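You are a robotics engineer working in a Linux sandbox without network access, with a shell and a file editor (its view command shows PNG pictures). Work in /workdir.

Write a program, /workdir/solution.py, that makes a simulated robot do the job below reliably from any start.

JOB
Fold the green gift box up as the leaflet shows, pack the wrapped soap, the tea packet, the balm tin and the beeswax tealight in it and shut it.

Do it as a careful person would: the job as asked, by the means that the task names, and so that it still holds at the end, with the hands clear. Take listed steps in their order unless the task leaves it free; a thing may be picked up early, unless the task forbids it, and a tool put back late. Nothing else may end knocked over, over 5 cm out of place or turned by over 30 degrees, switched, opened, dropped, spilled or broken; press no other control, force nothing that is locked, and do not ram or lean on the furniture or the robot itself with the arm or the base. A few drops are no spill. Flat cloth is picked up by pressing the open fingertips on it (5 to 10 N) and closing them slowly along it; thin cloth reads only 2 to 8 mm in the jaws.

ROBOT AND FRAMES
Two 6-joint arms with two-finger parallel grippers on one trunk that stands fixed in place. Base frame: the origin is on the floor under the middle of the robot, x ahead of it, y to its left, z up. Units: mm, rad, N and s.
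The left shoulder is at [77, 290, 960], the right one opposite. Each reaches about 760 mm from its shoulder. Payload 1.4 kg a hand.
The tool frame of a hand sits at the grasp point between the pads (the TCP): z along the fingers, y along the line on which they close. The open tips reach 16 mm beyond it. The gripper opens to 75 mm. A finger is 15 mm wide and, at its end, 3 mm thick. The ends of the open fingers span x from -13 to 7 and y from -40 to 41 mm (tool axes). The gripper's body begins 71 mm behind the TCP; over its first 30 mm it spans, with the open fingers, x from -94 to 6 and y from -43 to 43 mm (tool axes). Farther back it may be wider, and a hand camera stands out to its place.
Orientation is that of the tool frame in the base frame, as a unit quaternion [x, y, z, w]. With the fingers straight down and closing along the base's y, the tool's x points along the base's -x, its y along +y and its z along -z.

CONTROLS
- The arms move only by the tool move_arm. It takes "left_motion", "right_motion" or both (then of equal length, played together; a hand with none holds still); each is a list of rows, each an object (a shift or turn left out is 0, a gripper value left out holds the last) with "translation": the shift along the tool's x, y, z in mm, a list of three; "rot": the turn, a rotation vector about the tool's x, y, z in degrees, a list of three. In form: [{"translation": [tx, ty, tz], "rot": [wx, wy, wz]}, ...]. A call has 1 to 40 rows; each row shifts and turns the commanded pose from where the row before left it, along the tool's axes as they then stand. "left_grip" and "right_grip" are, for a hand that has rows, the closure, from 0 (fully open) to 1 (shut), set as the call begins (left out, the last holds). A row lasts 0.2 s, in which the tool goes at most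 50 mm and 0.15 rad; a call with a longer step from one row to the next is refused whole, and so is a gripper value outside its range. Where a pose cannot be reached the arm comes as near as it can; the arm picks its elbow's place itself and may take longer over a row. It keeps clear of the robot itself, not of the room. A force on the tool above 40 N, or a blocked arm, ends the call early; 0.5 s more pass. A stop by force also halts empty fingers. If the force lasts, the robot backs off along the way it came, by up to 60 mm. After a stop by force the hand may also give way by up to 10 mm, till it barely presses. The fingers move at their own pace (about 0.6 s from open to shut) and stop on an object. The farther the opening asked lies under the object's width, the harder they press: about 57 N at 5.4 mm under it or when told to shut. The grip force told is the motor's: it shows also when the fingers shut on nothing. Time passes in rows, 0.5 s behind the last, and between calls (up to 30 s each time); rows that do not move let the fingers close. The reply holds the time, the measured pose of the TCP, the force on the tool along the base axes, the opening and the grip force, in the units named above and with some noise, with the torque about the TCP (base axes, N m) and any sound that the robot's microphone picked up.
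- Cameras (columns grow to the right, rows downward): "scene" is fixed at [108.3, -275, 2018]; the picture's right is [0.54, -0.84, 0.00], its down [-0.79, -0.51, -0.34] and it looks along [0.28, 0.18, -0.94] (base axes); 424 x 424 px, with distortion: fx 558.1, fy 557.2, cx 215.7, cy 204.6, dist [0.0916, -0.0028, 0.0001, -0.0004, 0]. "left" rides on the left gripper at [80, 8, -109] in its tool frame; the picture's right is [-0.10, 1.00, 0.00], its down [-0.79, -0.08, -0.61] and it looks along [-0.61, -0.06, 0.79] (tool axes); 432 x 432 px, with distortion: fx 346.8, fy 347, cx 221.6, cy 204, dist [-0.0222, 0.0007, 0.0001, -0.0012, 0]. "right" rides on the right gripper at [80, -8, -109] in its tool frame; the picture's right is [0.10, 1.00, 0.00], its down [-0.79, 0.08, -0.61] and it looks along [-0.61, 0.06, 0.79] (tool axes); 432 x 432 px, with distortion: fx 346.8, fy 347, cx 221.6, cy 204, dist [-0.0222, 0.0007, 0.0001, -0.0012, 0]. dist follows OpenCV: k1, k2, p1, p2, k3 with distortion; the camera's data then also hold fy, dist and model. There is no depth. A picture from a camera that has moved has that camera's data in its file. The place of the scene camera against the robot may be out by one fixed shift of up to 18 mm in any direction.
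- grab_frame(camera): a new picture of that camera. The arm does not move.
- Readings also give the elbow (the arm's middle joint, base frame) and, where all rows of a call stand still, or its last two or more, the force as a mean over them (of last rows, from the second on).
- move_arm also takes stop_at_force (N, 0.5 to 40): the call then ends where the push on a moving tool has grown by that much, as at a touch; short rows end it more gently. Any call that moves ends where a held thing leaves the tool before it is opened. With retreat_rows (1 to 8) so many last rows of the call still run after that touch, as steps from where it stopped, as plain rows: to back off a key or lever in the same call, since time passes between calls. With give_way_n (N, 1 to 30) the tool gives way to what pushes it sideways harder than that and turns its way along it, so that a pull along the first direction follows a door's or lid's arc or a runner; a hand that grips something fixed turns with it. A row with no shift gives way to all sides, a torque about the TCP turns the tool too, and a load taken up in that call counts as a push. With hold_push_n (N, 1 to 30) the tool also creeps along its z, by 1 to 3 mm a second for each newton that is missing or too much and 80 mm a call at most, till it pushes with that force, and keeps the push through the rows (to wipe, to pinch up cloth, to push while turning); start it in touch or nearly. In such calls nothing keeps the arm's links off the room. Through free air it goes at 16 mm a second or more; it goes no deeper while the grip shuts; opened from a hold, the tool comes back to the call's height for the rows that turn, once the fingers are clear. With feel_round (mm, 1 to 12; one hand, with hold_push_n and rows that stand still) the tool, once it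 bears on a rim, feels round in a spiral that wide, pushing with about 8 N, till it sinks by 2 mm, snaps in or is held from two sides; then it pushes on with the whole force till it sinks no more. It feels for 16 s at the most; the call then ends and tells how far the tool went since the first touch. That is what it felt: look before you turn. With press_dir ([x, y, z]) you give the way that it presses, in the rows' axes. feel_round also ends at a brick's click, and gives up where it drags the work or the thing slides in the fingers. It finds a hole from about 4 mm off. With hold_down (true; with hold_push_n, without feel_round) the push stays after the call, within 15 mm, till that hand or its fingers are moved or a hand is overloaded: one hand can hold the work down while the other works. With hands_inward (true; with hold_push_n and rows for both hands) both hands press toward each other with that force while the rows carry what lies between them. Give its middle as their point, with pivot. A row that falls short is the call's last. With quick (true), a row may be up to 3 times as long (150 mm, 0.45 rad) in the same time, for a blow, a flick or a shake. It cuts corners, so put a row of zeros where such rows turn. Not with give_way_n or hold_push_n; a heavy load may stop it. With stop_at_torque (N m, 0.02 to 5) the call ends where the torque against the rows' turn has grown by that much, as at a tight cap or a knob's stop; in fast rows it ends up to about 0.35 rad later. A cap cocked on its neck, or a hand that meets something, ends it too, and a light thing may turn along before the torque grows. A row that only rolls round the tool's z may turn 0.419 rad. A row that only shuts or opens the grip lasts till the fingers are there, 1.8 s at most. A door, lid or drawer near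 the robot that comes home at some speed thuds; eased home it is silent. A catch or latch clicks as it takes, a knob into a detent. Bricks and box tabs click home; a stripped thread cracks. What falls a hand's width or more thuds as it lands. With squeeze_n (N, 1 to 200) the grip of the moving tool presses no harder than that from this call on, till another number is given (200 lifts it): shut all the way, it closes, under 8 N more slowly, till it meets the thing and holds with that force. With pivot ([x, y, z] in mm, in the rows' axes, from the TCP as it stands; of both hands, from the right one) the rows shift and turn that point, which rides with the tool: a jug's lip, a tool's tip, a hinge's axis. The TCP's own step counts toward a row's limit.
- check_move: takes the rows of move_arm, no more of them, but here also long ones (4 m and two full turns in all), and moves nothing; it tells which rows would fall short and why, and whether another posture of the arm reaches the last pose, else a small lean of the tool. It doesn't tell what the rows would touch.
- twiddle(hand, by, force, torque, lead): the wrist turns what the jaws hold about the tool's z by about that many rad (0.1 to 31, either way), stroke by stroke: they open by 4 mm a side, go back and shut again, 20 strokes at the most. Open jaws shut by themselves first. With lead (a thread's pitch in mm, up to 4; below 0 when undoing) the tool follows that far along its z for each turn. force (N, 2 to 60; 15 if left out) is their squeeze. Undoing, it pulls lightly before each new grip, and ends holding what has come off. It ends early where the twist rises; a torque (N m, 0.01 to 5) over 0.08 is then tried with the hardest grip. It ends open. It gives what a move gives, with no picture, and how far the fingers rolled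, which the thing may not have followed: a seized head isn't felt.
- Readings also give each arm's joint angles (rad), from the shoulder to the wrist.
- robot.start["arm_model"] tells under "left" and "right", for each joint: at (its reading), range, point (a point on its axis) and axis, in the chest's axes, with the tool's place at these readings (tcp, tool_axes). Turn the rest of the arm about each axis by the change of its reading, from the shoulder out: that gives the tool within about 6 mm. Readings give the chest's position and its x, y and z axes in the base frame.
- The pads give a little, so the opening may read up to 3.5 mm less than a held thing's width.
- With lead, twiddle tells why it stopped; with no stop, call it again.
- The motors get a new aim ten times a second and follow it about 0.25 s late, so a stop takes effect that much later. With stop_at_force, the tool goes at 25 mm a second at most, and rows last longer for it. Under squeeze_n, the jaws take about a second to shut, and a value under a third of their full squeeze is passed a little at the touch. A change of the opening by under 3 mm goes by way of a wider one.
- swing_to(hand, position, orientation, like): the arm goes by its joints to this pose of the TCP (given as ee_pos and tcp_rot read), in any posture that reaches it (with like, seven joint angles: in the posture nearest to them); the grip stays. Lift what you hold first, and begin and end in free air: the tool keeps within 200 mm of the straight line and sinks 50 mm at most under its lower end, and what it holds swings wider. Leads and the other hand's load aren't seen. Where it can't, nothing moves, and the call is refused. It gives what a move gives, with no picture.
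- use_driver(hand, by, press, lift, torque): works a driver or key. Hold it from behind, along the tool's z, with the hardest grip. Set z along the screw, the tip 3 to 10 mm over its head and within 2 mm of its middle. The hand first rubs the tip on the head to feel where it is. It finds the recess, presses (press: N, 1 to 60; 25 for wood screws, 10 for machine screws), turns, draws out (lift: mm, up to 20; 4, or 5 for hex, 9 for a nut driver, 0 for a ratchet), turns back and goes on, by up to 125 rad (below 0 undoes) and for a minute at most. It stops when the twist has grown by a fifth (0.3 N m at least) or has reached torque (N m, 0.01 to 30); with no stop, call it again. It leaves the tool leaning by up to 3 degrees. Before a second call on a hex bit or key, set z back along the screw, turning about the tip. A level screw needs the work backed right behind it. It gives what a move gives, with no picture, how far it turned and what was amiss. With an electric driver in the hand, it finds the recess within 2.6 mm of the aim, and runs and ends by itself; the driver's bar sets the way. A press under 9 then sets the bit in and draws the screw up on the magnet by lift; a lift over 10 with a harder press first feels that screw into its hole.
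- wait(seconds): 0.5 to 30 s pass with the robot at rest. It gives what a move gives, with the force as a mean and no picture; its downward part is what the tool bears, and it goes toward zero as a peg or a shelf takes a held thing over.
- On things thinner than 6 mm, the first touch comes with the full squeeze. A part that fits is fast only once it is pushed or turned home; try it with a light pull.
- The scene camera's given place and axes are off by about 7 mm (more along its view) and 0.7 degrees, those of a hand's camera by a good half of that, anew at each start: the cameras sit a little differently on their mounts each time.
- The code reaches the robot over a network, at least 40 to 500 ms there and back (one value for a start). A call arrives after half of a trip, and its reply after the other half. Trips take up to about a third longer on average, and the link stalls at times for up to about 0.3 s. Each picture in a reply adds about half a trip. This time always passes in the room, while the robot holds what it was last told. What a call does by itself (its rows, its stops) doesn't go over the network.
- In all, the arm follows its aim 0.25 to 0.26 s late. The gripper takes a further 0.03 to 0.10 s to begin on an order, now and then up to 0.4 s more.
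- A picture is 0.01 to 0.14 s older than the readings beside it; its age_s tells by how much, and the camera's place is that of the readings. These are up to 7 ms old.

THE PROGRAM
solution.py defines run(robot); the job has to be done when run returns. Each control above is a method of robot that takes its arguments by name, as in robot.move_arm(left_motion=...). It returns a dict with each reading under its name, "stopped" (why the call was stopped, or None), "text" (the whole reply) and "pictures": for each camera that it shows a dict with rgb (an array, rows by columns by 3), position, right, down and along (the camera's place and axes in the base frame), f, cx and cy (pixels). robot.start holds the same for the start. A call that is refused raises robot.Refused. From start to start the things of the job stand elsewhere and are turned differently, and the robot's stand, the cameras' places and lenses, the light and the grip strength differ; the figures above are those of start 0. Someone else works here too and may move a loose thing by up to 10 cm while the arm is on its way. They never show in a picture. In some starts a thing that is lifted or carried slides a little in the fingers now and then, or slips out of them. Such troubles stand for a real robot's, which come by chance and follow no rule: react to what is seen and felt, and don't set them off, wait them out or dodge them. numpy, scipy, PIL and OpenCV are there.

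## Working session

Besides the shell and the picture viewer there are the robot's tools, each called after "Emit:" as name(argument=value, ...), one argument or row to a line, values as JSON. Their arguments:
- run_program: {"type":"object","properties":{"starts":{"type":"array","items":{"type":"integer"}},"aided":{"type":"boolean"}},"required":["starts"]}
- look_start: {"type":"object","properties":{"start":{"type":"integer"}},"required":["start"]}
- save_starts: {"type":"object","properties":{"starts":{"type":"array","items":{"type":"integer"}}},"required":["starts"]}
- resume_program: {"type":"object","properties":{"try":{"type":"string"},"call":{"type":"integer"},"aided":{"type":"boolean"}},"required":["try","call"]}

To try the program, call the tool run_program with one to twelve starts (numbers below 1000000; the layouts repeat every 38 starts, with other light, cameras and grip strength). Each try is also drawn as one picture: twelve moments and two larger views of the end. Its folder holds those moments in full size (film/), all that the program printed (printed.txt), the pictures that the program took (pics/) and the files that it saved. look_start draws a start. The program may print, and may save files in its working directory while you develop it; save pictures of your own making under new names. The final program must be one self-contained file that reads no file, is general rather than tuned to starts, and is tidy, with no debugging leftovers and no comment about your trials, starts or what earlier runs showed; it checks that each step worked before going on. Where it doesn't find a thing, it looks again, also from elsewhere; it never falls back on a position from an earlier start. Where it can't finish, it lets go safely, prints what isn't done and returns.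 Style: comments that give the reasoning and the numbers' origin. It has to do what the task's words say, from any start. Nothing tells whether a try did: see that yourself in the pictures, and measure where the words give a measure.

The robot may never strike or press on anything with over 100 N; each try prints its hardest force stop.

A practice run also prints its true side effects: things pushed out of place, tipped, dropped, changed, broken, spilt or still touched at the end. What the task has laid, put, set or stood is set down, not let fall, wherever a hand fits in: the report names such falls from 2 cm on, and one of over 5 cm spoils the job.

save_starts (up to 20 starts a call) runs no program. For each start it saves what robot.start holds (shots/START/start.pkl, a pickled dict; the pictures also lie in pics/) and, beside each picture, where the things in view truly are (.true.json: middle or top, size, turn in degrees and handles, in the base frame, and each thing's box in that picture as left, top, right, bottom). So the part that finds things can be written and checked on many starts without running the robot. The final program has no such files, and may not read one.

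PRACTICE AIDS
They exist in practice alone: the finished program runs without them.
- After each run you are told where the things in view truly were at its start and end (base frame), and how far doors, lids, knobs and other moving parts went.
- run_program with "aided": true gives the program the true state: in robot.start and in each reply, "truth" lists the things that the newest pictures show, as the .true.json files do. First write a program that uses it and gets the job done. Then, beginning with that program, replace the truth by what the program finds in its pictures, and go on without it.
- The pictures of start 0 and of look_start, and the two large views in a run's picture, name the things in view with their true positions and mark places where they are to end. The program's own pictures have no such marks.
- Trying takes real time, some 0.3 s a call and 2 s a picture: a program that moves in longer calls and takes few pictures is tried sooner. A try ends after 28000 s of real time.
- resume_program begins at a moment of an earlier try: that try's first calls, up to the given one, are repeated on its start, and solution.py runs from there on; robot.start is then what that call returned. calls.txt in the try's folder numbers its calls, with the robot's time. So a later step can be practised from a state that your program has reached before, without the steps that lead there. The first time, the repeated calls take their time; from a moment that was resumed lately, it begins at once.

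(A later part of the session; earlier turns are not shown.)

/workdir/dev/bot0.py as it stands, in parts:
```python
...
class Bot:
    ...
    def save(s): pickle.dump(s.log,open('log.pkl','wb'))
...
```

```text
start 303: the program ran to its end; ended at 1610 s after 884 calls; force stops 0; side effects: none; picture: runs/072_start303/film.png
truly, at the start (base frame, mm): green gift box middle [472.0, -288.0, 731.0], turned -8.0 degrees; wrapped soap middle [488.0, 106.0, 739.0], turned -7.0 degrees; green gift box inside top [473.0, -286.0, 733.0], turned -8.0 degrees; tea packet middle [580.0, 118.0, 739.0], turned 171.0 degrees; balm tin middle [370.0, 56.0, 739.0], turned -151.0 degrees; beeswax tealight middle [444.0, 190.0, 738.0], turned -47.0 degrees; green gift box left side middle [362.0, -272.0, 731.0], turned to -0.0 degrees (shut 90.0, open 0.0); green gift box left back ear middle [376.0, -180.0, 731.0], turned to 0.0 degrees (shut 90.0, open 0.0); green gift box back wall middle [486.0, -195.0, 731.0], turned to -0.0 degrees (shut 90.0, open 0.0); green gift box left front ear middle [349.0, -366.0, 731.0], turned to -0.0 degrees (shut 90.0, open 0.0); mould tube middle [452.0, 320.0, 772.0], turned -90.0 degrees; green gift box left lid wing middle [400.0, -90.0, 731.0], turned to 0.0 degrees (shut 90.0, open 0.0); green gift box front wall middle [459.0, -381.0, 731.0], turned to -0.0 degrees (shut 90.0, open 0.0); green gift box lid middle [499.0, -108.0, 731.0], turned to -0.0 degrees (shut 90.0, open 0.0); green gift box wall top middle [455.0, -408.0, 731.0], turned to -0.0 degrees (shut 90.0, open 0.0); mould tube middle [537.0, 320.0, 772.0], turned -90.0 degrees
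truly, at the end (base frame, mm): green gift box middle [421.0, -118.0, 731.0], turned -13.0 degrees; green gift box inside top [421.0, -116.0, 733.0], turned -13.0 degrees; mould tube middle [452.0, 320.0, 772.0], turned -90.0 degrees; green gift box wall top middle [406.0, -182.0, 781.0], turned to 85.8 degrees (shut 90.0, open 0.0); green gift box front wall middle [405.0, -185.0, 756.0], turned to 89.4 degrees (shut 90.0, open 0.0); green gift box inner wall middle [407.0, -178.0, 757.0], turned to 93.5 degrees (shut 90.0, open 0.0); green gift box lid flap middle [408.0, -174.0, 754.0], turned to 84.2 degrees (shut 90.0, open 0.0); green gift box right front ear middle [461.0, -195.0, 756.0], turned to 89.6 degrees (shut 90.0, open 0.0); mould tube middle [537.0, 320.0, 772.0], turned -90.0 degrees; green gift box lid middle [423.0, -111.0, 777.0], turned to 95.3 degrees (shut 90.0, open 0.0); green gift box left side middle [337.0, -98.0, 756.0], turned to 89.9 degrees (shut 90.0, open 0.0); green gift box left lid wing middle [342.0, -94.0, 759.0], turned to 87.9 degrees (shut 90.0, open 0.0); green gift box right lid wing middle [500.0, -132.0, 759.0], turned to 94.4 degrees (shut 90.0, open 0.0); green gift box right side middle [505.0, -138.0, 756.0], turned to 89.8 degrees (shut 90.0, open 0.0); green gift box back wall middle [437.0, -50.0, 756.0], turned to 87.6 degrees (shut 90.0, open 0.0); wick pin middle [682.0, 303.0, 800.0], turned -90.0 degrees
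truly, parts that move: green gift box left side turns from 90 (shut) to 0 (open) degrees: -0 at the start, -0 to 159.6 on the way, 89.9 at the end; green gift box left back ear turns from 90 (shut) to 0 (open) degrees: 0 at the start, -73.1 to 161.6 on the way, 89.5 at the end; green gift box back wall turns from 90 (shut) to 0 (open) degrees: -0 at the start, -6.2 to 90.5 on the way, 87.6 at the end; green gift box left front ear turns from 90 (shut) to 0 (open) degrees: -0 at the start, -73.1 to 158.9 on the way, 89.6 at the end; green gift box left lid wing turns from 90 (shut) to 0 (open) degrees: 0 at the start, 0 to 159.8 on the way, 87.9 at the end; green gift box front wall turns from 90 (shut) to 0 (open) degrees: -0 at the start, -0.2 to 90.6 on the way, 89.4 at the end; green gift box lid turns from 90 (shut) to 0 (open) degrees: -0 at the start, -0.2 to 95.3 on the way, 95.3 at the end; green gift box wall top turns from 90 (shut) to 0 (open) degrees: -0 at the start, -0 to 149.8 on the way, 85.8 at the end
Trouble: the hands are in each other's way
The box is folded, packed and shut.

start 304: the program ran to its end; ended at 1814 s after 853 calls; force stops 0; side effects: none; picture: runs/072_start304/film.png
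truly, at the start (base frame, mm): green gift box middle [479.0, -285.0, 731.0], turned 0.0 degrees; wrapped soap middle [619.0, 116.0, 739.0], turned 119.0 degrees; green gift box inside top [479.0, -284.0, 733.0], turned 0.0 degrees; tea packet middle [498.0, 197.0, 739.0], turned -25.0 degrees; balm tin middle [387.0, 161.0, 739.0], turned -88.0 degrees; beeswax tealight middle [537.0, 81.0, 738.0], turned -22.0 degrees; green gift box left back ear middle [368.0, -193.0, 731.0], turned to 0.0 degrees (shut 90.0, open 0.0); green gift box left lid wing middle [378.0, -101.0, 731.0], turned to 0.0 degrees (shut 90.0, open 0.0); green gift box back wall middle [479.0, -191.0, 731.0], turned to -0.0 degrees (shut 90.0, open 0.0); green gift box lid middle [478.0, -103.0, 731.0], turned to -0.0 degrees (shut 90.0, open 0.0); green gift box left side middle [368.0, -286.0, 731.0], turned to -0.0 degrees (shut 90.0, open 0.0); green gift box lid flap middle [477.0, -19.0, 731.0], turned to 0.0 degrees (shut 90.0, open 0.0); green gift box right lid wing middle [578.0, -99.0, 731.0], turned to 0.0 degrees (shut 90.0, open 0.0); green gift box right back ear middle [590.0, -191.0, 731.0], turned to 0.0 degrees (shut 90.0, open 0.0); green gift box left front ear middle [369.0, -381.0, 731.0], turned to -0.0 degrees (shut 90.0, open 0.0); green gift box front wall middle [480.0, -379.0, 731.0], turned to -0.0 degrees (shut 90.0, open 0.0)
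truly, at the end (base frame, mm): green gift box middle [448.0, -121.0, 731.0], turned 20.0 degrees; green gift box inside top [447.0, -119.0, 733.0], turned 20.0 degrees; mould tube middle [452.0, 370.0, 772.0], turned -90.0 degrees; green gift box left front ear middle [416.0, -202.0, 756.0], turned to 89.6 degrees (shut 90.0, open 0.0); mould tube middle [452.0, 445.0, 772.0], turned -90.0 degrees; green gift box left side middle [366.0, -150.0, 756.0], turned to 89.8 degrees (shut 90.0, open 0.0); green gift box left lid wing middle [370.0, -144.0, 759.0], turned to 94.9 degrees (shut 90.0, open 0.0); green gift box wall top middle [470.0, -183.0, 781.0], turned to 86.7 degrees (shut 90.0, open 0.0); green gift box front wall middle [471.0, -186.0, 756.0], turned to 89.4 degrees (shut 90.0, open 0.0); green gift box inner wall middle [469.0, -180.0, 757.0], turned to 92.5 degrees (shut 90.0, open 0.0); green gift box lid flap middle [467.0, -175.0, 754.0], turned to 84.4 degrees (shut 90.0, open 0.0); mould tube middle [537.0, 370.0, 772.0], turned -90.0 degrees; green gift box lid middle [445.0, -114.0, 777.0], turned to 95.3 degrees (shut 90.0, open 0.0); green gift box left back ear middle [370.0, -79.0, 756.0], turned to 89.8 degrees (shut 90.0, open 0.0); mould tube middle [537.0, 445.0, 772.0], turned -90.0 degrees; green gift box back wall middle [424.0, -55.0, 756.0], turned to 87.7 degrees (shut 90.0, open 0.0)
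truly, parts that move: green gift box left back ear turns from 90 (shut) to 0 (open) degrees: 0 at the start, -67.4 to 163 on the way, 89.8 at the end; green gift box left lid wing turns from 90 (shut) to 0 (open) degrees: 0 at the start, 0 to 170.6 on the way, 94.9 at the end; green gift box back wall turns from 90 (shut) to 0 (open) degrees: -0 at the start, -2.9 to 90.6 on the way, 87.7 at the end; green gift box lid turns from 90 (shut) to 0 (open) degrees: -0 at the start, -0.2 to 95.3 on the way, 95.3 at the end; green gift box left side turns from 90 (shut) to 0 (open) degrees: -0 at the start, -0 to 158.8 on the way, 89.8 at the end; green gift box lid flap turns from 90 (shut) to 0 (open) degrees: 0 at the start, 0 to 119.6 on the way, 84.4 at the end; green gift box right lid wing turns from 90 (shut) to 0 (open) degrees: 0 at the start, 0 to 169 on the way, 93.3 at the end; green gift box right back ear turns from 90 (shut) to 0 (open) degrees: 0 at the start, -76 to 162.4 on the way, 90.2 at the end
Trouble: the flap does not go in behind the front wall
The box is folded, packed and shut.

start 305: the program ran to its end; ended at 1613 s after 775 calls; force stops 0; side effects: none; picture: runs/072_start305/film.png
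truly, at the start (base frame, mm): green gift box middle [502.0, -273.0, 731.0], turned 8.0 degrees; wrapped soap middle [524.0, 108.0, 739.0], turned -61.0 degrees; green gift box inside top [502.0, -272.0, 733.0], turned 8.0 degrees; tea packet middle [604.0, 319.0, 739.0], turned -101.0 degrees; balm tin middle [389.0, 166.0, 739.0], turned -170.0 degrees; beeswax tealight middle [610.0, 92.0, 738.0], turned -51.0 degrees; green gift box left lid wing middle [378.0, -103.0, 731.0], turned to 0.0 degrees (shut 90.0, open 0.0); green gift box left back ear middle [380.0, -196.0, 731.0], turned to 0.0 degrees (shut 90.0, open 0.0); green gift box lid middle [478.0, -93.0, 731.0], turned to -0.0 degrees (shut 90.0, open 0.0); green gift box lid flap middle [467.0, -10.0, 731.0], turned to 0.0 degrees (shut 90.0, open 0.0); green gift box left side middle [392.0, -288.0, 731.0], turned to 0.0 degrees (shut 90.0, open 0.0); green gift box back wall middle [490.0, -181.0, 731.0], turned to -0.0 degrees (shut 90.0, open 0.0); mould tube middle [452.0, 420.0, 772.0], turned -90.0 degrees; green gift box right lid wing middle [577.0, -76.0, 731.0], turned to 0.0 degrees (shut 90.0, open 0.0); green gift box left front ear middle [405.0, -382.0, 731.0], turned to -0.0 degrees (shut 90.0, open 0.0); mould tube middle [537.0, 420.0, 772.0], turned -90.0 degrees
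truly, at the end (base frame, mm): green gift box middle [386.0, -53.0, 731.0], turned -31.0 degrees; green gift box inside top [386.0, -52.0, 733.0], turned -31.0 degrees; mould tube middle [452.0, 420.0, 772.0], turned -90.0 degrees; green gift box wall top middle [352.0, -110.0, 780.0], turned to 91.8 degrees (shut 90.0, open 0.0); mould tube middle [452.0, 495.0, 772.0], turned -90.0 degrees; green gift box front wall middle [350.0, -113.0, 756.0], turned to 89.5 degrees (shut 90.0, open 0.0); green gift box inner wall middle [353.0, -107.0, 756.0], turned to 88.7 degrees (shut 90.0, open 0.0); green gift box lid flap middle [356.0, -103.0, 754.0], turned to 82.8 degrees (shut 90.0, open 0.0); green gift box left front ear middle [303.0, -81.0, 756.0], turned to 89.6 degrees (shut 90.0, open 0.0); mould tube middle [537.0, 420.0, 772.0], turned -90.0 degrees; green gift box lid middle [389.0, -47.0, 777.0], turned to 95.3 degrees (shut 90.0, open 0.0); green gift box right side middle [460.0, -97.0, 756.0], turned to 90.4 degrees (shut 90.0, open 0.0); green gift box right lid wing middle [457.0, -90.0, 759.0], turned to 94.1 degrees (shut 90.0, open 0.0); mould tube middle [537.0, 495.0, 772.0], turned -90.0 degrees; green gift box left back ear middle [369.0, 34.0, 756.0], turned to 89.4 degrees (shut 90.0, open 0.0); green gift box left lid wing middle [320.0, -8.0, 759.0], turned to 97.9 degrees (shut 90.0, open 0.0)
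truly, parts that move: green gift box left lid wing turns from 90 (shut) to 0 (open) degrees: 0 at the start, 0 to 172 on the way, 97.9 at the end; green gift box left back ear turns from 90 (shut) to 0 (open) degrees: 0 at the start, -26 to 166.4 on the way, 89.4 at the end; green gift box lid turns from 90 (shut) to 0 (open) degrees: -0 at the start, -0.5 to 95.3 on the way, 95.3 at the end; green gift box lid flap turns from 90 (shut) to 0 (open) degrees: 0 at the start, 0 to 116.2 on the way, 82.8 at the end; green gift box left side turns from 90 (shut) to 0 (open) degrees: 0 at the start, 0 to 145.6 on the way, 89.8 at the end; green gift box back wall turns from 90 (shut) to 0 (open) degrees: -0 at the start, -0.6 to 90.6 on the way, 87.6 at the end; green gift box right lid wing turns from 90 (shut) to 0 (open) degrees: 0 at the start, 0 to 164.6 on the way, 94.1 at the end; green gift box left front ear turns from 90 (shut) to 0 (open) degrees: -0 at the start, -26.1 to 160.4 on the way, 89.6 at the end
The box is folded, packed and shut.

start 306: the program ran to its end; ended at 1412 s after 708 calls; force stops 1, the hardest at 40 N; side effects: none; picture: runs/072_start306/film.png
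truly, at the start (base frame, mm): green gift box middle [429.0, -217.0, 731.0], turned -3.0 degrees; wrapped soap middle [378.0, 251.0, 739.0], turned -36.0 degrees; green gift box inside top [429.0, -215.0, 733.0], turned -3.0 degrees; tea packet middle [524.0, 181.0, 739.0], turned -124.0 degrees; balm tin middle [382.0, 125.0, 739.0], turned 4.0 degrees; beeswax tealight middle [482.0, 306.0, 738.0], turned 180.0 degrees; mould tube middle [402.0, 495.0, 772.0], turned -90.0 degrees; green gift box left back ear middle [324.0, -117.0, 731.0], turned to 0.0 degrees (shut 90.0, open 0.0); mould tube middle [402.0, 420.0, 772.0], turned -90.0 degrees; green gift box left lid wing middle [340.0, -26.0, 731.0], turned to 0.0 degrees (shut 90.0, open 0.0); green gift box left side middle [318.0, -210.0, 731.0], turned to -0.0 degrees (shut 90.0, open 0.0); green gift box back wall middle [435.0, -123.0, 731.0], turned to -0.0 degrees (shut 90.0, open 0.0); mould tube middle [487.0, 495.0, 772.0], turned -90.0 degrees; green gift box lid middle [440.0, -35.0, 731.0], turned to -0.0 degrees (shut 90.0, open 0.0); mould tube middle [487.0, 420.0, 772.0], turned -90.0 degrees; pouring pan middle [372.0, 700.0, 737.0], turned -90.0 degrees
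truly, at the end (base frame, mm): green gift box inside top [346.0, -112.0, 733.0], turned -17.0 degrees; mould tube middle [402.0, 420.0, 772.0], turned -90.0 degrees; green gift box wall top middle [326.0, -177.0, 781.0], turned to 90.1 degrees (shut 90.0, open 0.0); green gift box front wall middle [325.0, -180.0, 756.0], turned to 89.4 degrees (shut 90.0, open 0.0); green gift box inner wall middle [327.0, -173.0, 756.0], turned to 89.1 degrees (shut 90.0, open 0.0); green gift box lid flap middle [329.0, -169.0, 754.0], turned to 84.3 degrees (shut 90.0, open 0.0); mould tube middle [402.0, 495.0, 772.0], turned -90.0 degrees; mould tube middle [487.0, 420.0, 772.0], turned -90.0 degrees; green gift box lid middle [348.0, -107.0, 777.0], turned to 95.3 degrees (shut 90.0, open 0.0); green gift box right side middle [428.0, -139.0, 756.0], turned to 89.8 degrees (shut 90.0, open 0.0); green gift box right lid wing middle [424.0, -133.0, 759.0], turned to 94.7 degrees (shut 90.0, open 0.0); mould tube middle [487.0, 495.0, 772.0], turned -90.0 degrees; green gift box left side middle [263.0, -89.0, 756.0], turned to 89.8 degrees (shut 90.0, open 0.0); green gift box left lid wing middle [269.0, -85.0, 759.0], turned to 92.7 degrees (shut 90.0, open 0.0); green gift box back wall middle [366.0, -47.0, 756.0], turned to 87.6 degrees (shut 90.0, open 0.0); wick pin middle [632.0, 403.0, 800.0], turned -90.0 degrees
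truly, parts that move: green gift box left back ear turns from 90 (shut) to 0 (open) degrees: 0 at the start, -51.3 to 162.4 on the way, 89.6 at the end; green gift box left lid wing turns from 90 (shut) to 0 (open) degrees: 0 at the start, 0 to 162 on the way, 92.7 at the end; green gift box left side turns from 90 (shut) to 0 (open) degrees: -0 at the start, -0 to 152.6 on the way, 89.8 at the end; green gift box back wall turns from 90 (shut) to 0 (open) degrees: -0 at the start, -3.9 to 90.6 on the way, 87.6 at the end; green gift box lid turns from 90 (shut) to 0 (open) degrees: -0 at the start, -0.3 to 95.3 on the way, 95.3 at the end; green gift box left front ear turns from 90 (shut) to 0 (open) degrees: -0 at the start, -43.6 to 162.1 on the way, 89.6 at the end; green gift box inner wall turns from 90 (shut) to 0 (open) degrees: -0 at the start, -0 to 107.1 on the way, 89.1 at the end; green gift box wall top turns from 90 (shut) to 0 (open) degrees: -0 at the start, -0 to 151.1 on the way, 90.1 at the end
Carrying the balm tin: stopped in row 4 (left hand): the held thing left the tool
The box is folded, packed and shut.

start 307: the program ran to its end; ended at 1381 s after 718 calls; force stops 0; side effects: none; picture: runs/072_start307/film.png
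truly, at the start (base frame, mm): green gift box middle [335.0, -242.0, 731.0], turned 2.0 degrees; wrapped soap middle [422.0, 89.0, 739.0], turned 151.0 degrees; green gift box inside top [334.0, -240.0, 733.0], turned 2.0 degrees; tea packet middle [264.0, 150.0, 739.0], turned 35.0 degrees; balm tin middle [375.0, 215.0, 739.0], turned -152.0 degrees; beeswax tealight middle [328.0, 67.0, 738.0], turned -16.0 degrees; green gift box lid flap middle [325.0, 24.0, 731.0], turned to 0.0 degrees (shut 90.0, open 0.0); green gift box lid middle [328.0, -59.0, 731.0], turned to -0.0 degrees (shut 90.0, open 0.0); green gift box back wall middle [331.0, -148.0, 731.0], turned to -0.0 degrees (shut 90.0, open 0.0); green gift box right lid wing middle [428.0, -53.0, 731.0], turned to 0.0 degrees (shut 90.0, open 0.0); green gift box left lid wing middle [228.0, -60.0, 731.0], turned to 0.0 degrees (shut 90.0, open 0.0); green gift box left back ear middle [220.0, -152.0, 731.0], turned to 0.0 degrees (shut 90.0, open 0.0); green gift box right back ear middle [442.0, -145.0, 731.0], turned to 0.0 degrees (shut 90.0, open 0.0); green gift box left side middle [223.0, -246.0, 731.0], turned to -0.0 degrees (shut 90.0, open 0.0); green gift box right side middle [446.0, -238.0, 731.0], turned to 0.0 degrees (shut 90.0, open 0.0); green gift box front wall middle [338.0, -335.0, 731.0], turned to -0.0 degrees (shut 90.0, open 0.0)
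truly, at the end (base frame, mm): green gift box middle [362.0, -164.0, 731.0], turned -14.0 degrees; green gift box inside top [362.0, -163.0, 733.0], turned -14.0 degrees; mould tube middle [302.0, 370.0, 772.0], turned -90.0 degrees; mould tube middle [387.0, 370.0, 772.0], turned -90.0 degrees; green gift box wall top middle [346.0, -228.0, 780.0], turned to 94.9 degrees (shut 90.0, open 0.0); mould tube middle [302.0, 445.0, 772.0], turned -90.0 degrees; green gift box front wall middle [345.0, -231.0, 756.0], turned to 89.5 degrees (shut 90.0, open 0.0); green gift box inner wall middle [347.0, -225.0, 756.0], turned to 84.3 degrees (shut 90.0, open 0.0); mould tube middle [387.0, 445.0, 772.0], turned -90.0 degrees; green gift box lid flap middle [348.0, -220.0, 754.0], turned to 84.3 degrees (shut 90.0, open 0.0); green gift box lid middle [364.0, -157.0, 777.0], turned to 95.3 degrees (shut 90.0, open 0.0); green gift box left side middle [278.0, -143.0, 756.0], turned to 90.4 degrees (shut 90.0, open 0.0); green gift box left lid wing middle [285.0, -140.0, 759.0], turned to 94.6 degrees (shut 90.0, open 0.0); green gift box right side middle [446.0, -185.0, 756.0], turned to 89.8 degrees (shut 90.0, open 0.0); wick pin middle [532.0, 455.0, 800.0], turned -90.0 degrees; green gift box left back ear middle [321.0, -86.0, 756.0], turned to 89.5 degrees (shut 90.0, open 0.0)
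truly, parts that move: green gift box lid flap turns from 90 (shut) to 0 (open) degrees: 0 at the start, 0 to 114.8 on the way, 84.3 at the end; green gift box lid turns from 90 (shut) to 0 (open) degrees: -0 at the start, -0.3 to 95.4 on the way, 95.3 at the end; green gift box back wall turns from 90 (shut) to 0 (open) degrees: -0 at the start, -3.3 to 90.5 on the way, 87.6 at the end; green gift box right lid wing turns from 90 (shut) to 0 (open) degrees: 0 at the start, 0 to 164.6 on the way, 91.8 at the end; green gift box left lid wing turns from 90 (shut) to 0 (open) degrees: 0 at the start, 0 to 166.3 on the way, 94.6 at the end; green gift box left back ear turns from 90 (shut) to 0 (open) degrees: 0 at the start, -57.9 to 161.6 on the way, 89.5 at the end; green gift box right back ear turns from 90 (shut) to 0 (open) degrees: 0 at the start, -27.6 to 159.3 on the way, 89.4 at the end; green gift box left side turns from 90 (shut) to 0 (open) degrees: -0 at the start, -0 to 154.5 on the way, 90.4 at the end
The box is folded, packed and shut.

start 308: the program ran to its end; ended at 1576 s after 748 calls; force stops 3, the hardest at 41 N; side effects: none; picture: runs/072_start308/film.png
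truly, at the start (base frame, mm): green gift box middle [420.0, -109.0, 731.0], turned -10.0 degrees; wrapped soap middle [526.0, 246.0, 739.0], turned -168.0 degrees; green gift box inside top [420.0, -108.0, 733.0], turned -10.0 degrees; tea packet middle [341.0, 269.0, 739.0], turned -74.0 degrees; balm tin middle [379.0, 371.0, 739.0], turned -146.0 degrees; beeswax tealight middle [451.0, 264.0, 738.0], turned 98.0 degrees; green gift box left back ear middle [326.0, 1.0, 731.0], turned to 0.0 degrees (shut 90.0, open 0.0); green gift box left side middle [310.0, -90.0, 731.0], turned to 0.0 degrees (shut 90.0, open 0.0); green gift box left lid wing middle [352.0, 90.0, 731.0], turned to 0.0 degrees (shut 90.0, open 0.0); green gift box left front ear middle [294.0, -184.0, 731.0], turned to -0.0 degrees (shut 90.0, open 0.0); green gift box back wall middle [436.0, -17.0, 731.0], turned to -0.0 degrees (shut 90.0, open 0.0); green gift box lid flap middle [465.0, 153.0, 731.0], turned to 0.0 degrees (shut 90.0, open 0.0); green gift box lid middle [451.0, 70.0, 731.0], turned to -0.0 degrees (shut 90.0, open 0.0); green gift box front wall middle [404.0, -202.0, 731.0], turned to -0.0 degrees (shut 90.0, open 0.0); green gift box wall top middle [399.0, -229.0, 731.0], turned to -0.0 degrees (shut 90.0, open 0.0); green gift box inner wall middle [394.0, -256.0, 731.0], turned to -0.0 degrees (shut 90.0, open 0.0)
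truly, at the end (base frame, mm): green gift box middle [363.0, -111.0, 731.0], turned 0.0 degrees; green gift box inside top [363.0, -109.0, 733.0], turned 0.0 degrees; green gift box wall top middle [363.0, -177.0, 780.0], turned to 94.9 degrees (shut 90.0, open 0.0); green gift box left front ear middle [306.0, -177.0, 756.0], turned to 89.6 degrees (shut 90.0, open 0.0); green gift box front wall middle [363.0, -180.0, 756.0], turned to 89.5 degrees (shut 90.0, open 0.0); green gift box inner wall middle [363.0, -173.0, 756.0], turned to 84.4 degrees (shut 90.0, open 0.0); green gift box lid flap middle [363.0, -169.0, 754.0], turned to 84.1 degrees (shut 90.0, open 0.0); mould tube middle [352.0, 520.0, 772.0], turned -90.0 degrees; green gift box left side middle [277.0, -112.0, 756.0], turned to 90.1 degrees (shut 90.0, open 0.0); green gift box left lid wing middle [281.0, -106.0, 759.0], turned to 90.8 degrees (shut 90.0, open 0.0); green gift box lid middle [363.0, -104.0, 777.0], turned to 95.3 degrees (shut 90.0, open 0.0); mould tube middle [437.0, 520.0, 772.0], turned -90.0 degrees; mould tube middle [352.0, 595.0, 772.0], turned -90.0 degrees; green gift box right lid wing middle [443.0, -105.0, 759.0], turned to 94.7 degrees (shut 90.0, open 0.0); green gift box right side middle [449.0, -110.0, 756.0], turned to 90.2 degrees (shut 90.0, open 0.0); green gift box left back ear middle [304.0, -45.0, 756.0], turned to 89.5 degrees (shut 90.0, open 0.0)
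truly, parts that move: green gift box left back ear turns from 90 (shut) to 0 (open) degrees: 0 at the start, -48.1 to 165.7 on the way, 89.5 at the end; green gift box left side turns from 90 (shut) to 0 (open) degrees: 0 at the start, 0 to 151.8 on the way, 90.1 at the end; green gift box left lid wing turns from 90 (shut) to 0 (open) degrees: 0 at the start, 0 to 166.5 on the way, 90.8 at the end; green gift box left front ear turns from 90 (shut) to 0 (open) degrees: -0 at the start, -45.1 to 159.7 on the way, 89.6 at the end; green gift box back wall turns from 90 (shut) to 0 (open) degrees: -0 at the start, -4 to 90.6 on the way, 87.6 at the end; green gift box lid flap turns from 90 (shut) to 0 (open) degrees: 0 at the start, 0 to 117.9 on the way, 84.1 at the end; green gift box lid turns from 90 (shut) to 0 (open) degrees: -0 at the start, -0.3 to 95.4 on the way, 95.3 at the end; green gift box front wall turns from 90 (shut) to 0 (open) degrees: -0 at the start, -0.1 to 90.9 on the way, 89.5 at the end
Trouble: stopped in row 10 (right hand): the force on the tool passed its limit at 41 N (the readings are from after the stop)
Trouble: stopped in row 5 (left hand): the force on the tool passed its limit at 40 N (the readings are from after the stop)
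The box is folded, packed and shut.

start 309: the program ran to its end; ended at 1362 s after 677 calls; force stops 0; side effects: none; picture: runs/072_start309/film.png
truly, at the start (base frame, mm): green gift box middle [380.0, -82.0, 731.0], turned 14.0 degrees; wrapped soap middle [516.0, 150.0, 739.0], turned -24.0 degrees; green gift box inside top [379.0, -81.0, 733.0], turned 14.0 degrees; tea packet middle [337.0, 275.0, 739.0], turned -87.0 degrees; balm tin middle [456.0, 257.0, 739.0], turned -137.0 degrees; beeswax tealight middle [365.0, 407.0, 738.0], turned 63.0 degrees; green gift box left back ear middle [249.0, -19.0, 731.0], turned to 0.0 degrees (shut 90.0, open 0.0); mould tube middle [352.0, 595.0, 772.0], turned -90.0 degrees; mould tube middle [352.0, 520.0, 772.0], turned -90.0 degrees; green gift box left side middle [272.0, -110.0, 731.0], turned to -0.0 degrees (shut 90.0, open 0.0); green gift box back wall middle [357.0, 9.0, 731.0], turned to -0.0 degrees (shut 90.0, open 0.0); green gift box left lid wing middle [237.0, 72.0, 731.0], turned to 0.0 degrees (shut 90.0, open 0.0); green gift box lid middle [335.0, 94.0, 731.0], turned to -0.0 degrees (shut 90.0, open 0.0); mould tube middle [437.0, 595.0, 772.0], turned -90.0 degrees; mould tube middle [437.0, 520.0, 772.0], turned -90.0 degrees; green gift box left front ear middle [296.0, -202.0, 731.0], turned to -0.0 degrees (shut 90.0, open 0.0)
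truly, at the end (base frame, mm): green gift box middle [410.0, -113.0, 731.0], turned 3.0 degrees; green gift box left front ear middle [356.0, -182.0, 756.0], turned to 89.6 degrees (shut 90.0, open 0.0); green gift box wall top middle [413.0, -179.0, 780.0], turned to 93.4 degrees (shut 90.0, open 0.0); mould tube middle [352.0, 520.0, 772.0], turned -90.0 degrees; green gift box front wall middle [413.0, -182.0, 756.0], turned to 89.4 degrees (shut 90.0, open 0.0); green gift box inner wall middle [413.0, -175.0, 756.0], turned to 86.0 degrees (shut 90.0, open 0.0); green gift box lid flap middle [413.0, -171.0, 754.0], turned to 84.1 degrees (shut 90.0, open 0.0); green gift box left side middle [323.0, -118.0, 756.0], turned to 89.9 degrees (shut 90.0, open 0.0); green gift box left lid wing middle [328.0, -113.0, 759.0], turned to 91.8 degrees (shut 90.0, open 0.0); mould tube middle [437.0, 520.0, 772.0], turned -90.0 degrees; green gift box lid middle [409.0, -106.0, 777.0], turned to 95.3 degrees (shut 90.0, open 0.0); mould tube middle [352.0, 595.0, 772.0], turned -90.0 degrees; green gift box left back ear middle [347.0, -50.0, 756.0], turned to 89.4 degrees (shut 90.0, open 0.0); mould tube middle [437.0, 595.0, 772.0], turned -90.0 degrees; green gift box right side middle [496.0, -108.0, 756.0], turned to 89.8 degrees (shut 90.0, open 0.0); wick pin middle [582.0, 503.0, 800.0], turned -90.0 degrees
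truly, parts that move: green gift box left back ear turns from 90 (shut) to 0 (open) degrees: 0 at the start, -51.2 to 164.9 on the way, 89.4 at the end; green gift box left side turns from 90 (shut) to 0 (open) degrees: -0 at the start, -0 to 152.6 on the way, 89.9 at the end; green gift box back wall turns from 90 (shut) to 0 (open) degrees: -0 at the start, -3 to 90.6 on the way, 87.6 at the end; green gift box left lid wing turns from 90 (shut) to 0 (open) degrees: 0 at the start, 0 to 163.8 on the way, 91.8 at the end; green gift box lid turns from 90 (shut) to 0 (open) degrees: -0 at the start, -0.3 to 95.4 on the way, 95.3 at the end; green gift box left front ear turns from 90 (shut) to 0 (open) degrees: -0 at the start, -46.3 to 161.6 on the way, 89.6 at the end; green gift box inner wall turns from 90 (shut) to 0 (open) degrees: -0 at the start, -1.6 to 109.4 on the way, 86 at the end; green gift box wall top turns from 90 (shut) to 0 (open) degrees: -0 at the start, -0 to 153.1 on the way, 93.4 at the end
The box is folded, packed and shut.
```

```bash
cd /workdir; cmp solution.py runs/072_start300/solution.py && echo same; ls runs/072_start300/pics | grep png | tail -22 | tr '\n' ' '; python3 - <<'E'
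import glob,numpy as np,cv2
from PIL import Image,ImageDraw
out=Image.new('RGB',(5*400,4*400))
for k,s in enumerate(range(300,310)):
    P=sorted(p for p in glob.glob(f'runs/072_start{s}/pics/*.png') if 'scene' not in p)
    # the last pictures in which the purple soap still shows, i.e. before the lid is on
    hits=[]
    for p in P[-40:]:
        a=np.asarray(Image.open(p).convert('RGB')).astype(int); r,g,b=a[...,0],a[...,1],a[...,2]
        n=cv2.erode(((b>g+14)&(r>g+2)&(b>60)).astype(np.uint8),np.ones((3,3))).sum()
        if n>60: hits.append(p)
    for j,p in enumerate(hits[-2:]):
        im=Image.open(p).convert('RGB').resize((400,400)); ImageDraw.Draw(im).text((4,4),f"{s} {p.split('/')[-1]}",fill=(255,255,0))
        out.paste(im,(k%5*400,(k//5*2+j)*400))
out.save('/tmp/m.png')
E
```

```text
same
634_left.png 645_left.png 655_left.png 658_left.png 668_left.png 677_left.png 680_left.png 691_left.png 700_left.png 703_left.png 715_left.png 724_left.png 727_left.png 728_right.png 730_right.png 755_left.png 756_right.png 758_left.png 759_right.png 762_left.png 766_left.png 767_right.png 
```

View /tmp/m.png

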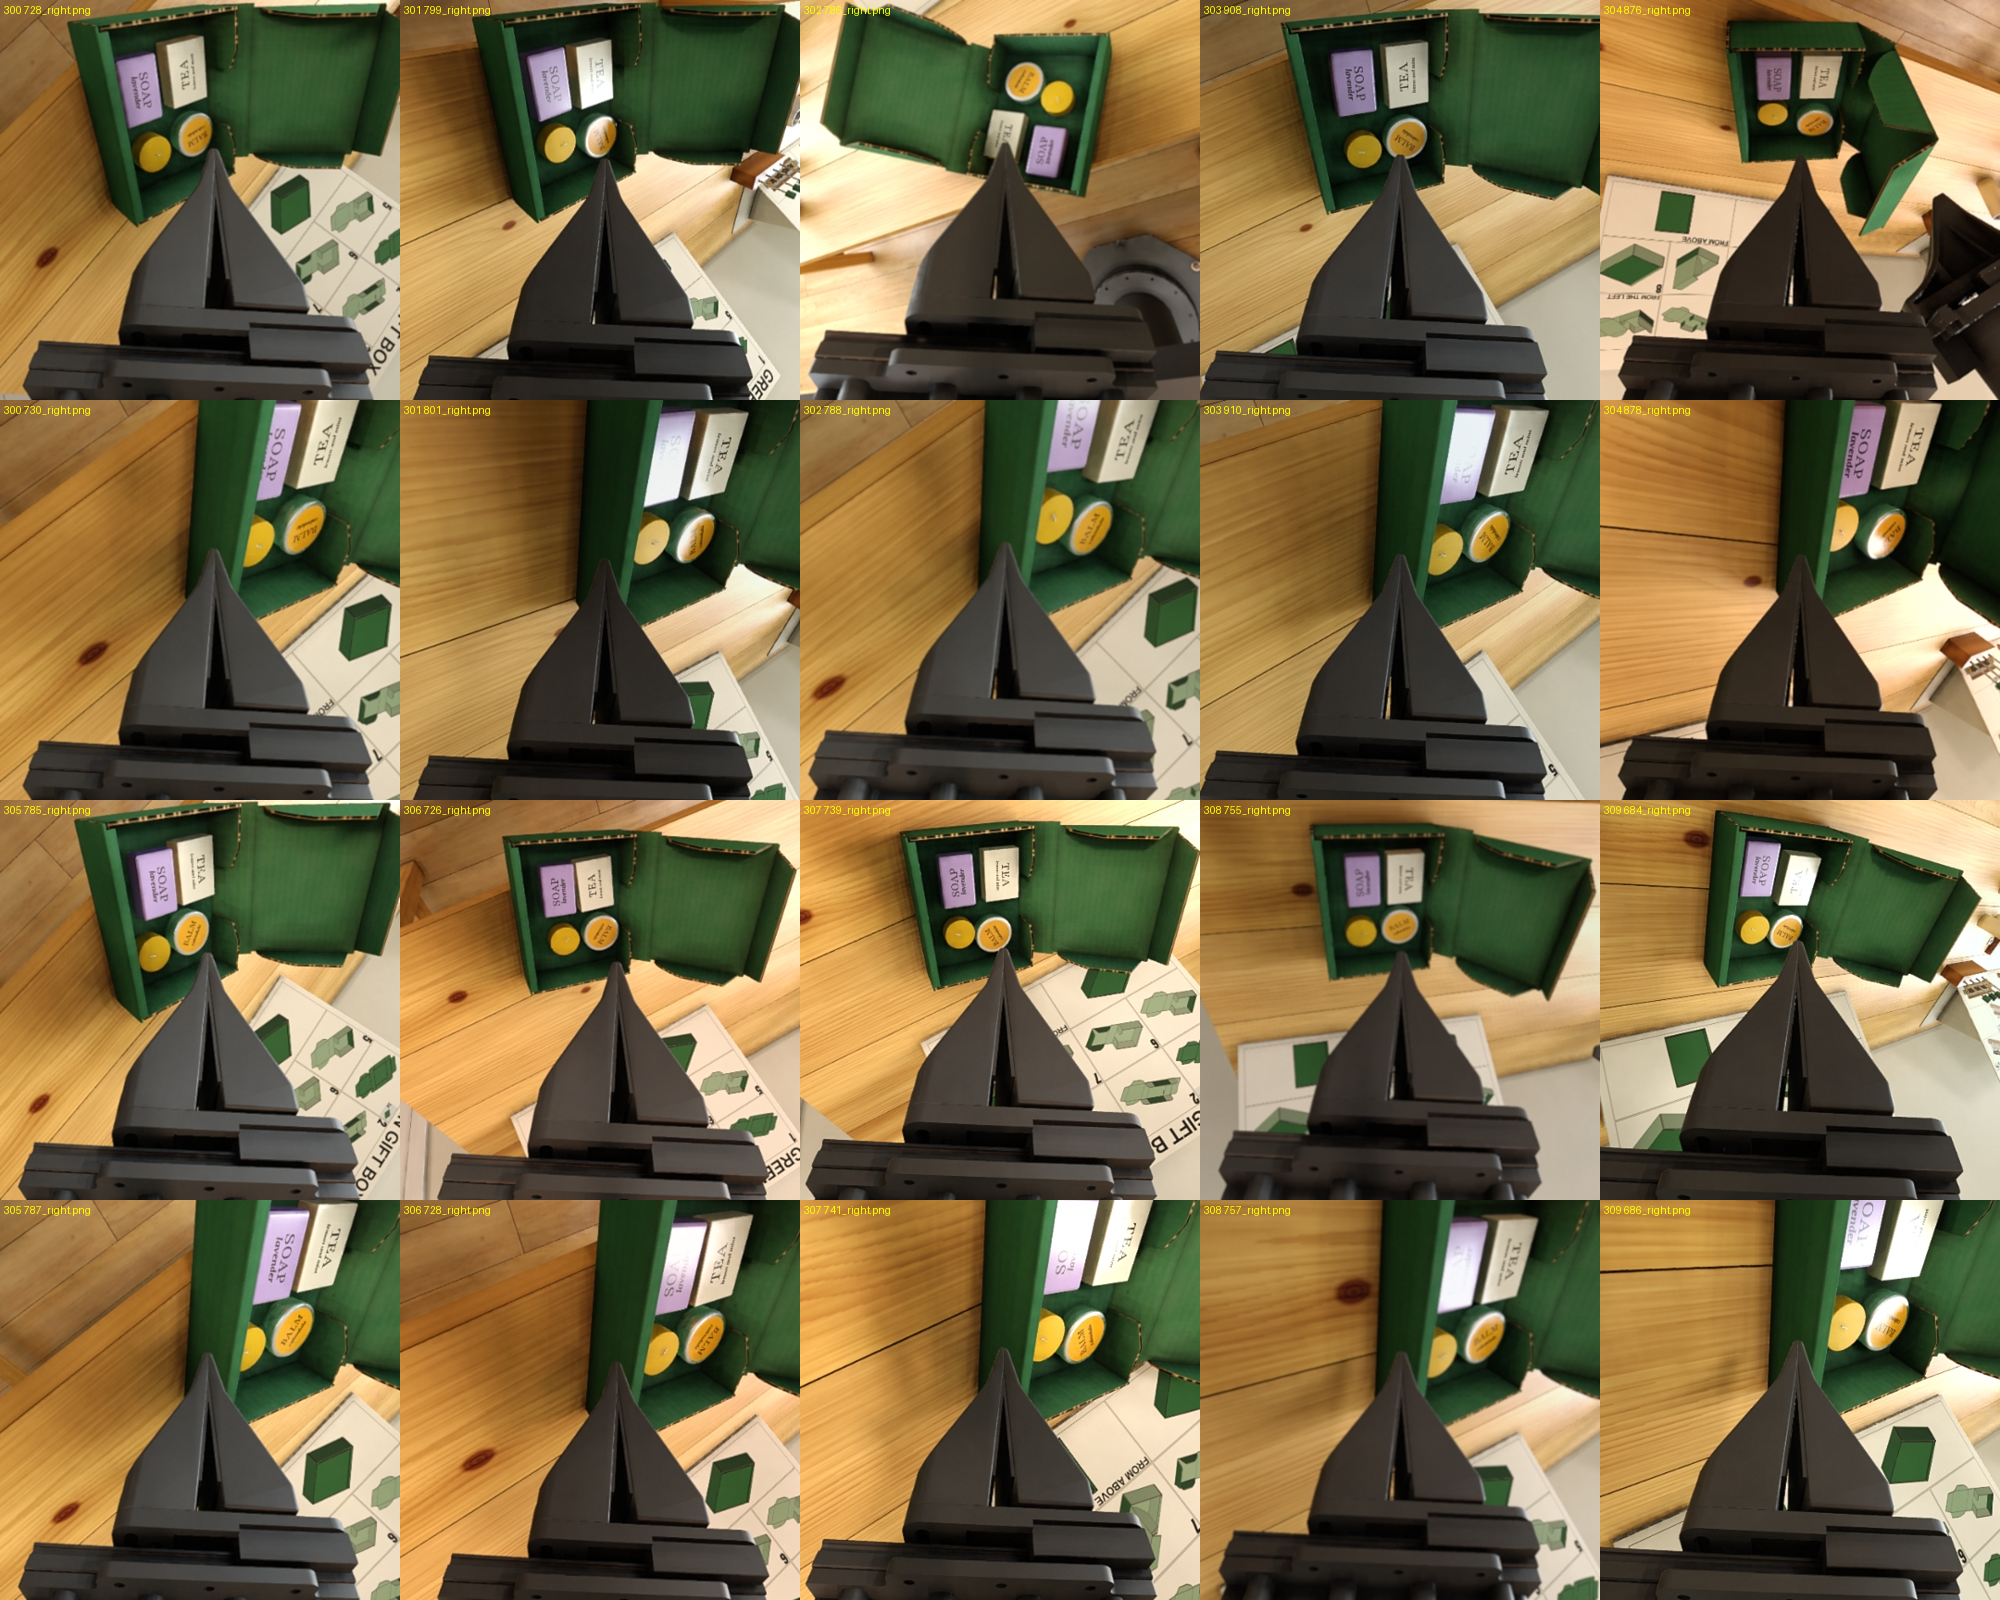

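```bash
cd /workdir && cmp solution.py runs/072_start300/solution.py && echo "identical to tested build"; wc -l solution.py; python3 -m py_compile solution.py && echo compiles; grep -nE "open\(|pickle|truth|imwrite|np\.save|np\.load" solution.py | head; ls -ld --time-style=full-iso runs/071_* runs/072_* | awk '{print $6,$7,$9}'
```

```text
identical to tested build
3120 solution.py
compiles
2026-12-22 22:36:45.347089392 runs/071_start231
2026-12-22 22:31:15.563073626 runs/071_start234
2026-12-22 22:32:42.827077798 runs/071_start237
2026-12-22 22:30:53.111072553 runs/071_start239
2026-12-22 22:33:13.203079250 runs/071_start250
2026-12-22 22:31:41.831074882 runs/071_start251
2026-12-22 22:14:31.391025621 runs/071_start253
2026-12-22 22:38:24.883094151 runs/071_start254
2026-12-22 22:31:50.887075315 runs/071_start258
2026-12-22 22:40:04.463098911 runs/071_start261
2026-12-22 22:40:28.627100066 runs/071_start262
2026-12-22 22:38:13.595093611 runs/071_start264
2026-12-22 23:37:52.339264697 runs/072_start300
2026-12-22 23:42:22.299277603 runs/072_start301
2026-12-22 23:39:41.859269933 runs/072_start302
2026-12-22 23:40:49.591273171 runs/072_start303
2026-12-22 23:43:17.119280224 runs/072_start304
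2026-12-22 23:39:40.559269871 runs/072_start305
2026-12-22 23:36:53.179261869 runs/072_start306
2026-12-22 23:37:02.139262297 runs/072_start307
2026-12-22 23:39:51.899270413 runs/072_start308
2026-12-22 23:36:05.239259577 runs/072_start309
```

```bash
cd /workdir; stat -c '%y %n' solution.py keep/final_072.py; for d in $(ls -d runs/06[5-9]_* runs/07[0-2]_* 2>/dev/null); do n=$(wc -l < $d/calls.txt 2>/dev/null); a=$(find $d -type f -printf '%TT\n' | sort | head -1 | cut -c1-8); b=$(find $d -type f -printf '%TT\n' | sort | tail -1 | cut -c1-8); echo "$d calls=$n first=$a last=$b"; done | tail -60
```

```text
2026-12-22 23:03:45.063148358 +0000 solution.py
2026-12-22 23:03:45.568312391 +0000 keep/final_072.py
runs/066_start107 calls=768 first=00:00:00 last=18:01:31
runs/066_start111 calls=757 first=00:00:00 last=18:05:16
runs/066_start138 calls=833 first=00:00:00 last=18:05:31
runs/066_start76 calls=695 first=00:00:00 last=18:01:56
runs/066_start77 calls=754 first=00:00:00 last=18:03:07
runs/066_start79 calls=1030 first=00:00:00 last=18:19:30
runs/066_start81 calls=657 first=00:00:00 last=18:00:06
runs/066_start83 calls=681 first=00:00:00 last=18:03:08
runs/066_start84 calls=681 first=00:00:00 last=17:59:40
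runs/066_start87 calls=932 first=00:00:00 last=18:07:35
runs/066_start89 calls=852 first=00:00:00 last=18:03:26
runs/066_start90 calls=683 first=00:00:00 last=18:03:08
runs/067_start154 calls=665 first=00:00:00 last=18:56:00
runs/067_start155 calls=810 first=00:00:00 last=19:01:41
runs/067_start156 calls=659 first=00:00:00 last=18:57:31
runs/067_start158 calls=1304 first=00:00:00 last=19:15:59
runs/067_start161 calls=736 first=00:00:00 last=19:00:39
runs/067_start162 calls=702 first=00:00:00 last=18:58:01
runs/067_start164 calls=659 first=00:00:00 last=18:57:22
runs/067_start167 calls=832 first=00:00:00 last=19:03:40
runs/067_start176 calls=899 first=00:00:00 last=19:15:20
runs/067_start177 calls=321 first=00:00:00 last=18:49:40
runs/067_start179 calls=711 first=00:00:00 last=18:59:22
runs/067_start181 calls=665 first=00:00:00 last=18:56:11
runs/068_start190 calls=784 first=00:00:00 last=19:58:31
runs/068_start191 calls=744 first=00:00:00 last=19:59:42
runs/068_start196 calls=572 first=00:00:00 last=19:53:53
runs/068_start206 calls=705 first=00:00:00 last=19:55:06
runs/068_start207 calls=485 first=00:00:00 last=19:52:29
runs/068_start208 calls=779 first=00:00:00 last=20:02:02
runs/068_start209 calls=819 first=00:00:00 last=20:02:32
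runs/068_start210 calls=734 first=00:00:00 last=20:01:09
runs/068_start211 calls=763 first=00:00:00 last=20:03:53
runs/068_start212 calls=499 first=00:00:00 last=19:49:11
runs/068_start214 calls=804 first=00:00:00 last=20:02:54
runs/068_start215 calls=89 first=00:00:00 last=19:33:13
runs/069_start212 calls=398 first=00:00:00 last=21:11:45
runs/070_start207 calls=385 first=00:00:00 last=21:27:18
runs/071_start231 calls=829 first=00:00:00 last=22:35:42
runs/071_start234 calls=678 first=00:00:00 last=22:30:09
runs/071_start237 calls=698 first=00:00:00 last=22:31:46
runs/071_start239 calls=705 first=00:00:00 last=22:29:38
runs/071_start250 calls=722 first=00:00:00 last=22:32:15
runs/071_start251 calls=709 first=00:00:00 last=22:30:40
runs/071_start253 calls=294 first=00:00:00 last=22:13:31
runs/071_start254 calls=858 first=00:00:00 last=22:37:27
runs/071_start258 calls=675 first=00:00:00 last=22:30:41
runs/071_start261 calls=932 first=00:00:00 last=22:38:38
runs/071_start262 calls=854 first=00:00:00 last=22:39:10
runs/071_start264 calls=801 first=00:00:00 last=22:37:22
runs/072_start300 calls=716 first=00:00:00 last=23:36:56
runs/072_start301 calls=773 first=00:00:00 last=23:41:17
runs/072_start302 calls=769 first=00:00:00 last=23:38:46
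runs/072_start303 calls=884 first=00:00:00 last=23:39:49
runs/072_start304 calls=853 first=00:00:00 last=23:42:01
runs/072_start305 calls=775 first=00:00:00 last=23:38:46
runs/072_start306 calls=708 first=00:00:00 last=23:35:52
runs/072_start307 calls=718 first=00:00:00 last=23:36:05
runs/072_start308 calls=748 first=00:00:00 last=23:38:57
runs/072_start309 calls=677 first=00:00:00 last=23:35:01
```

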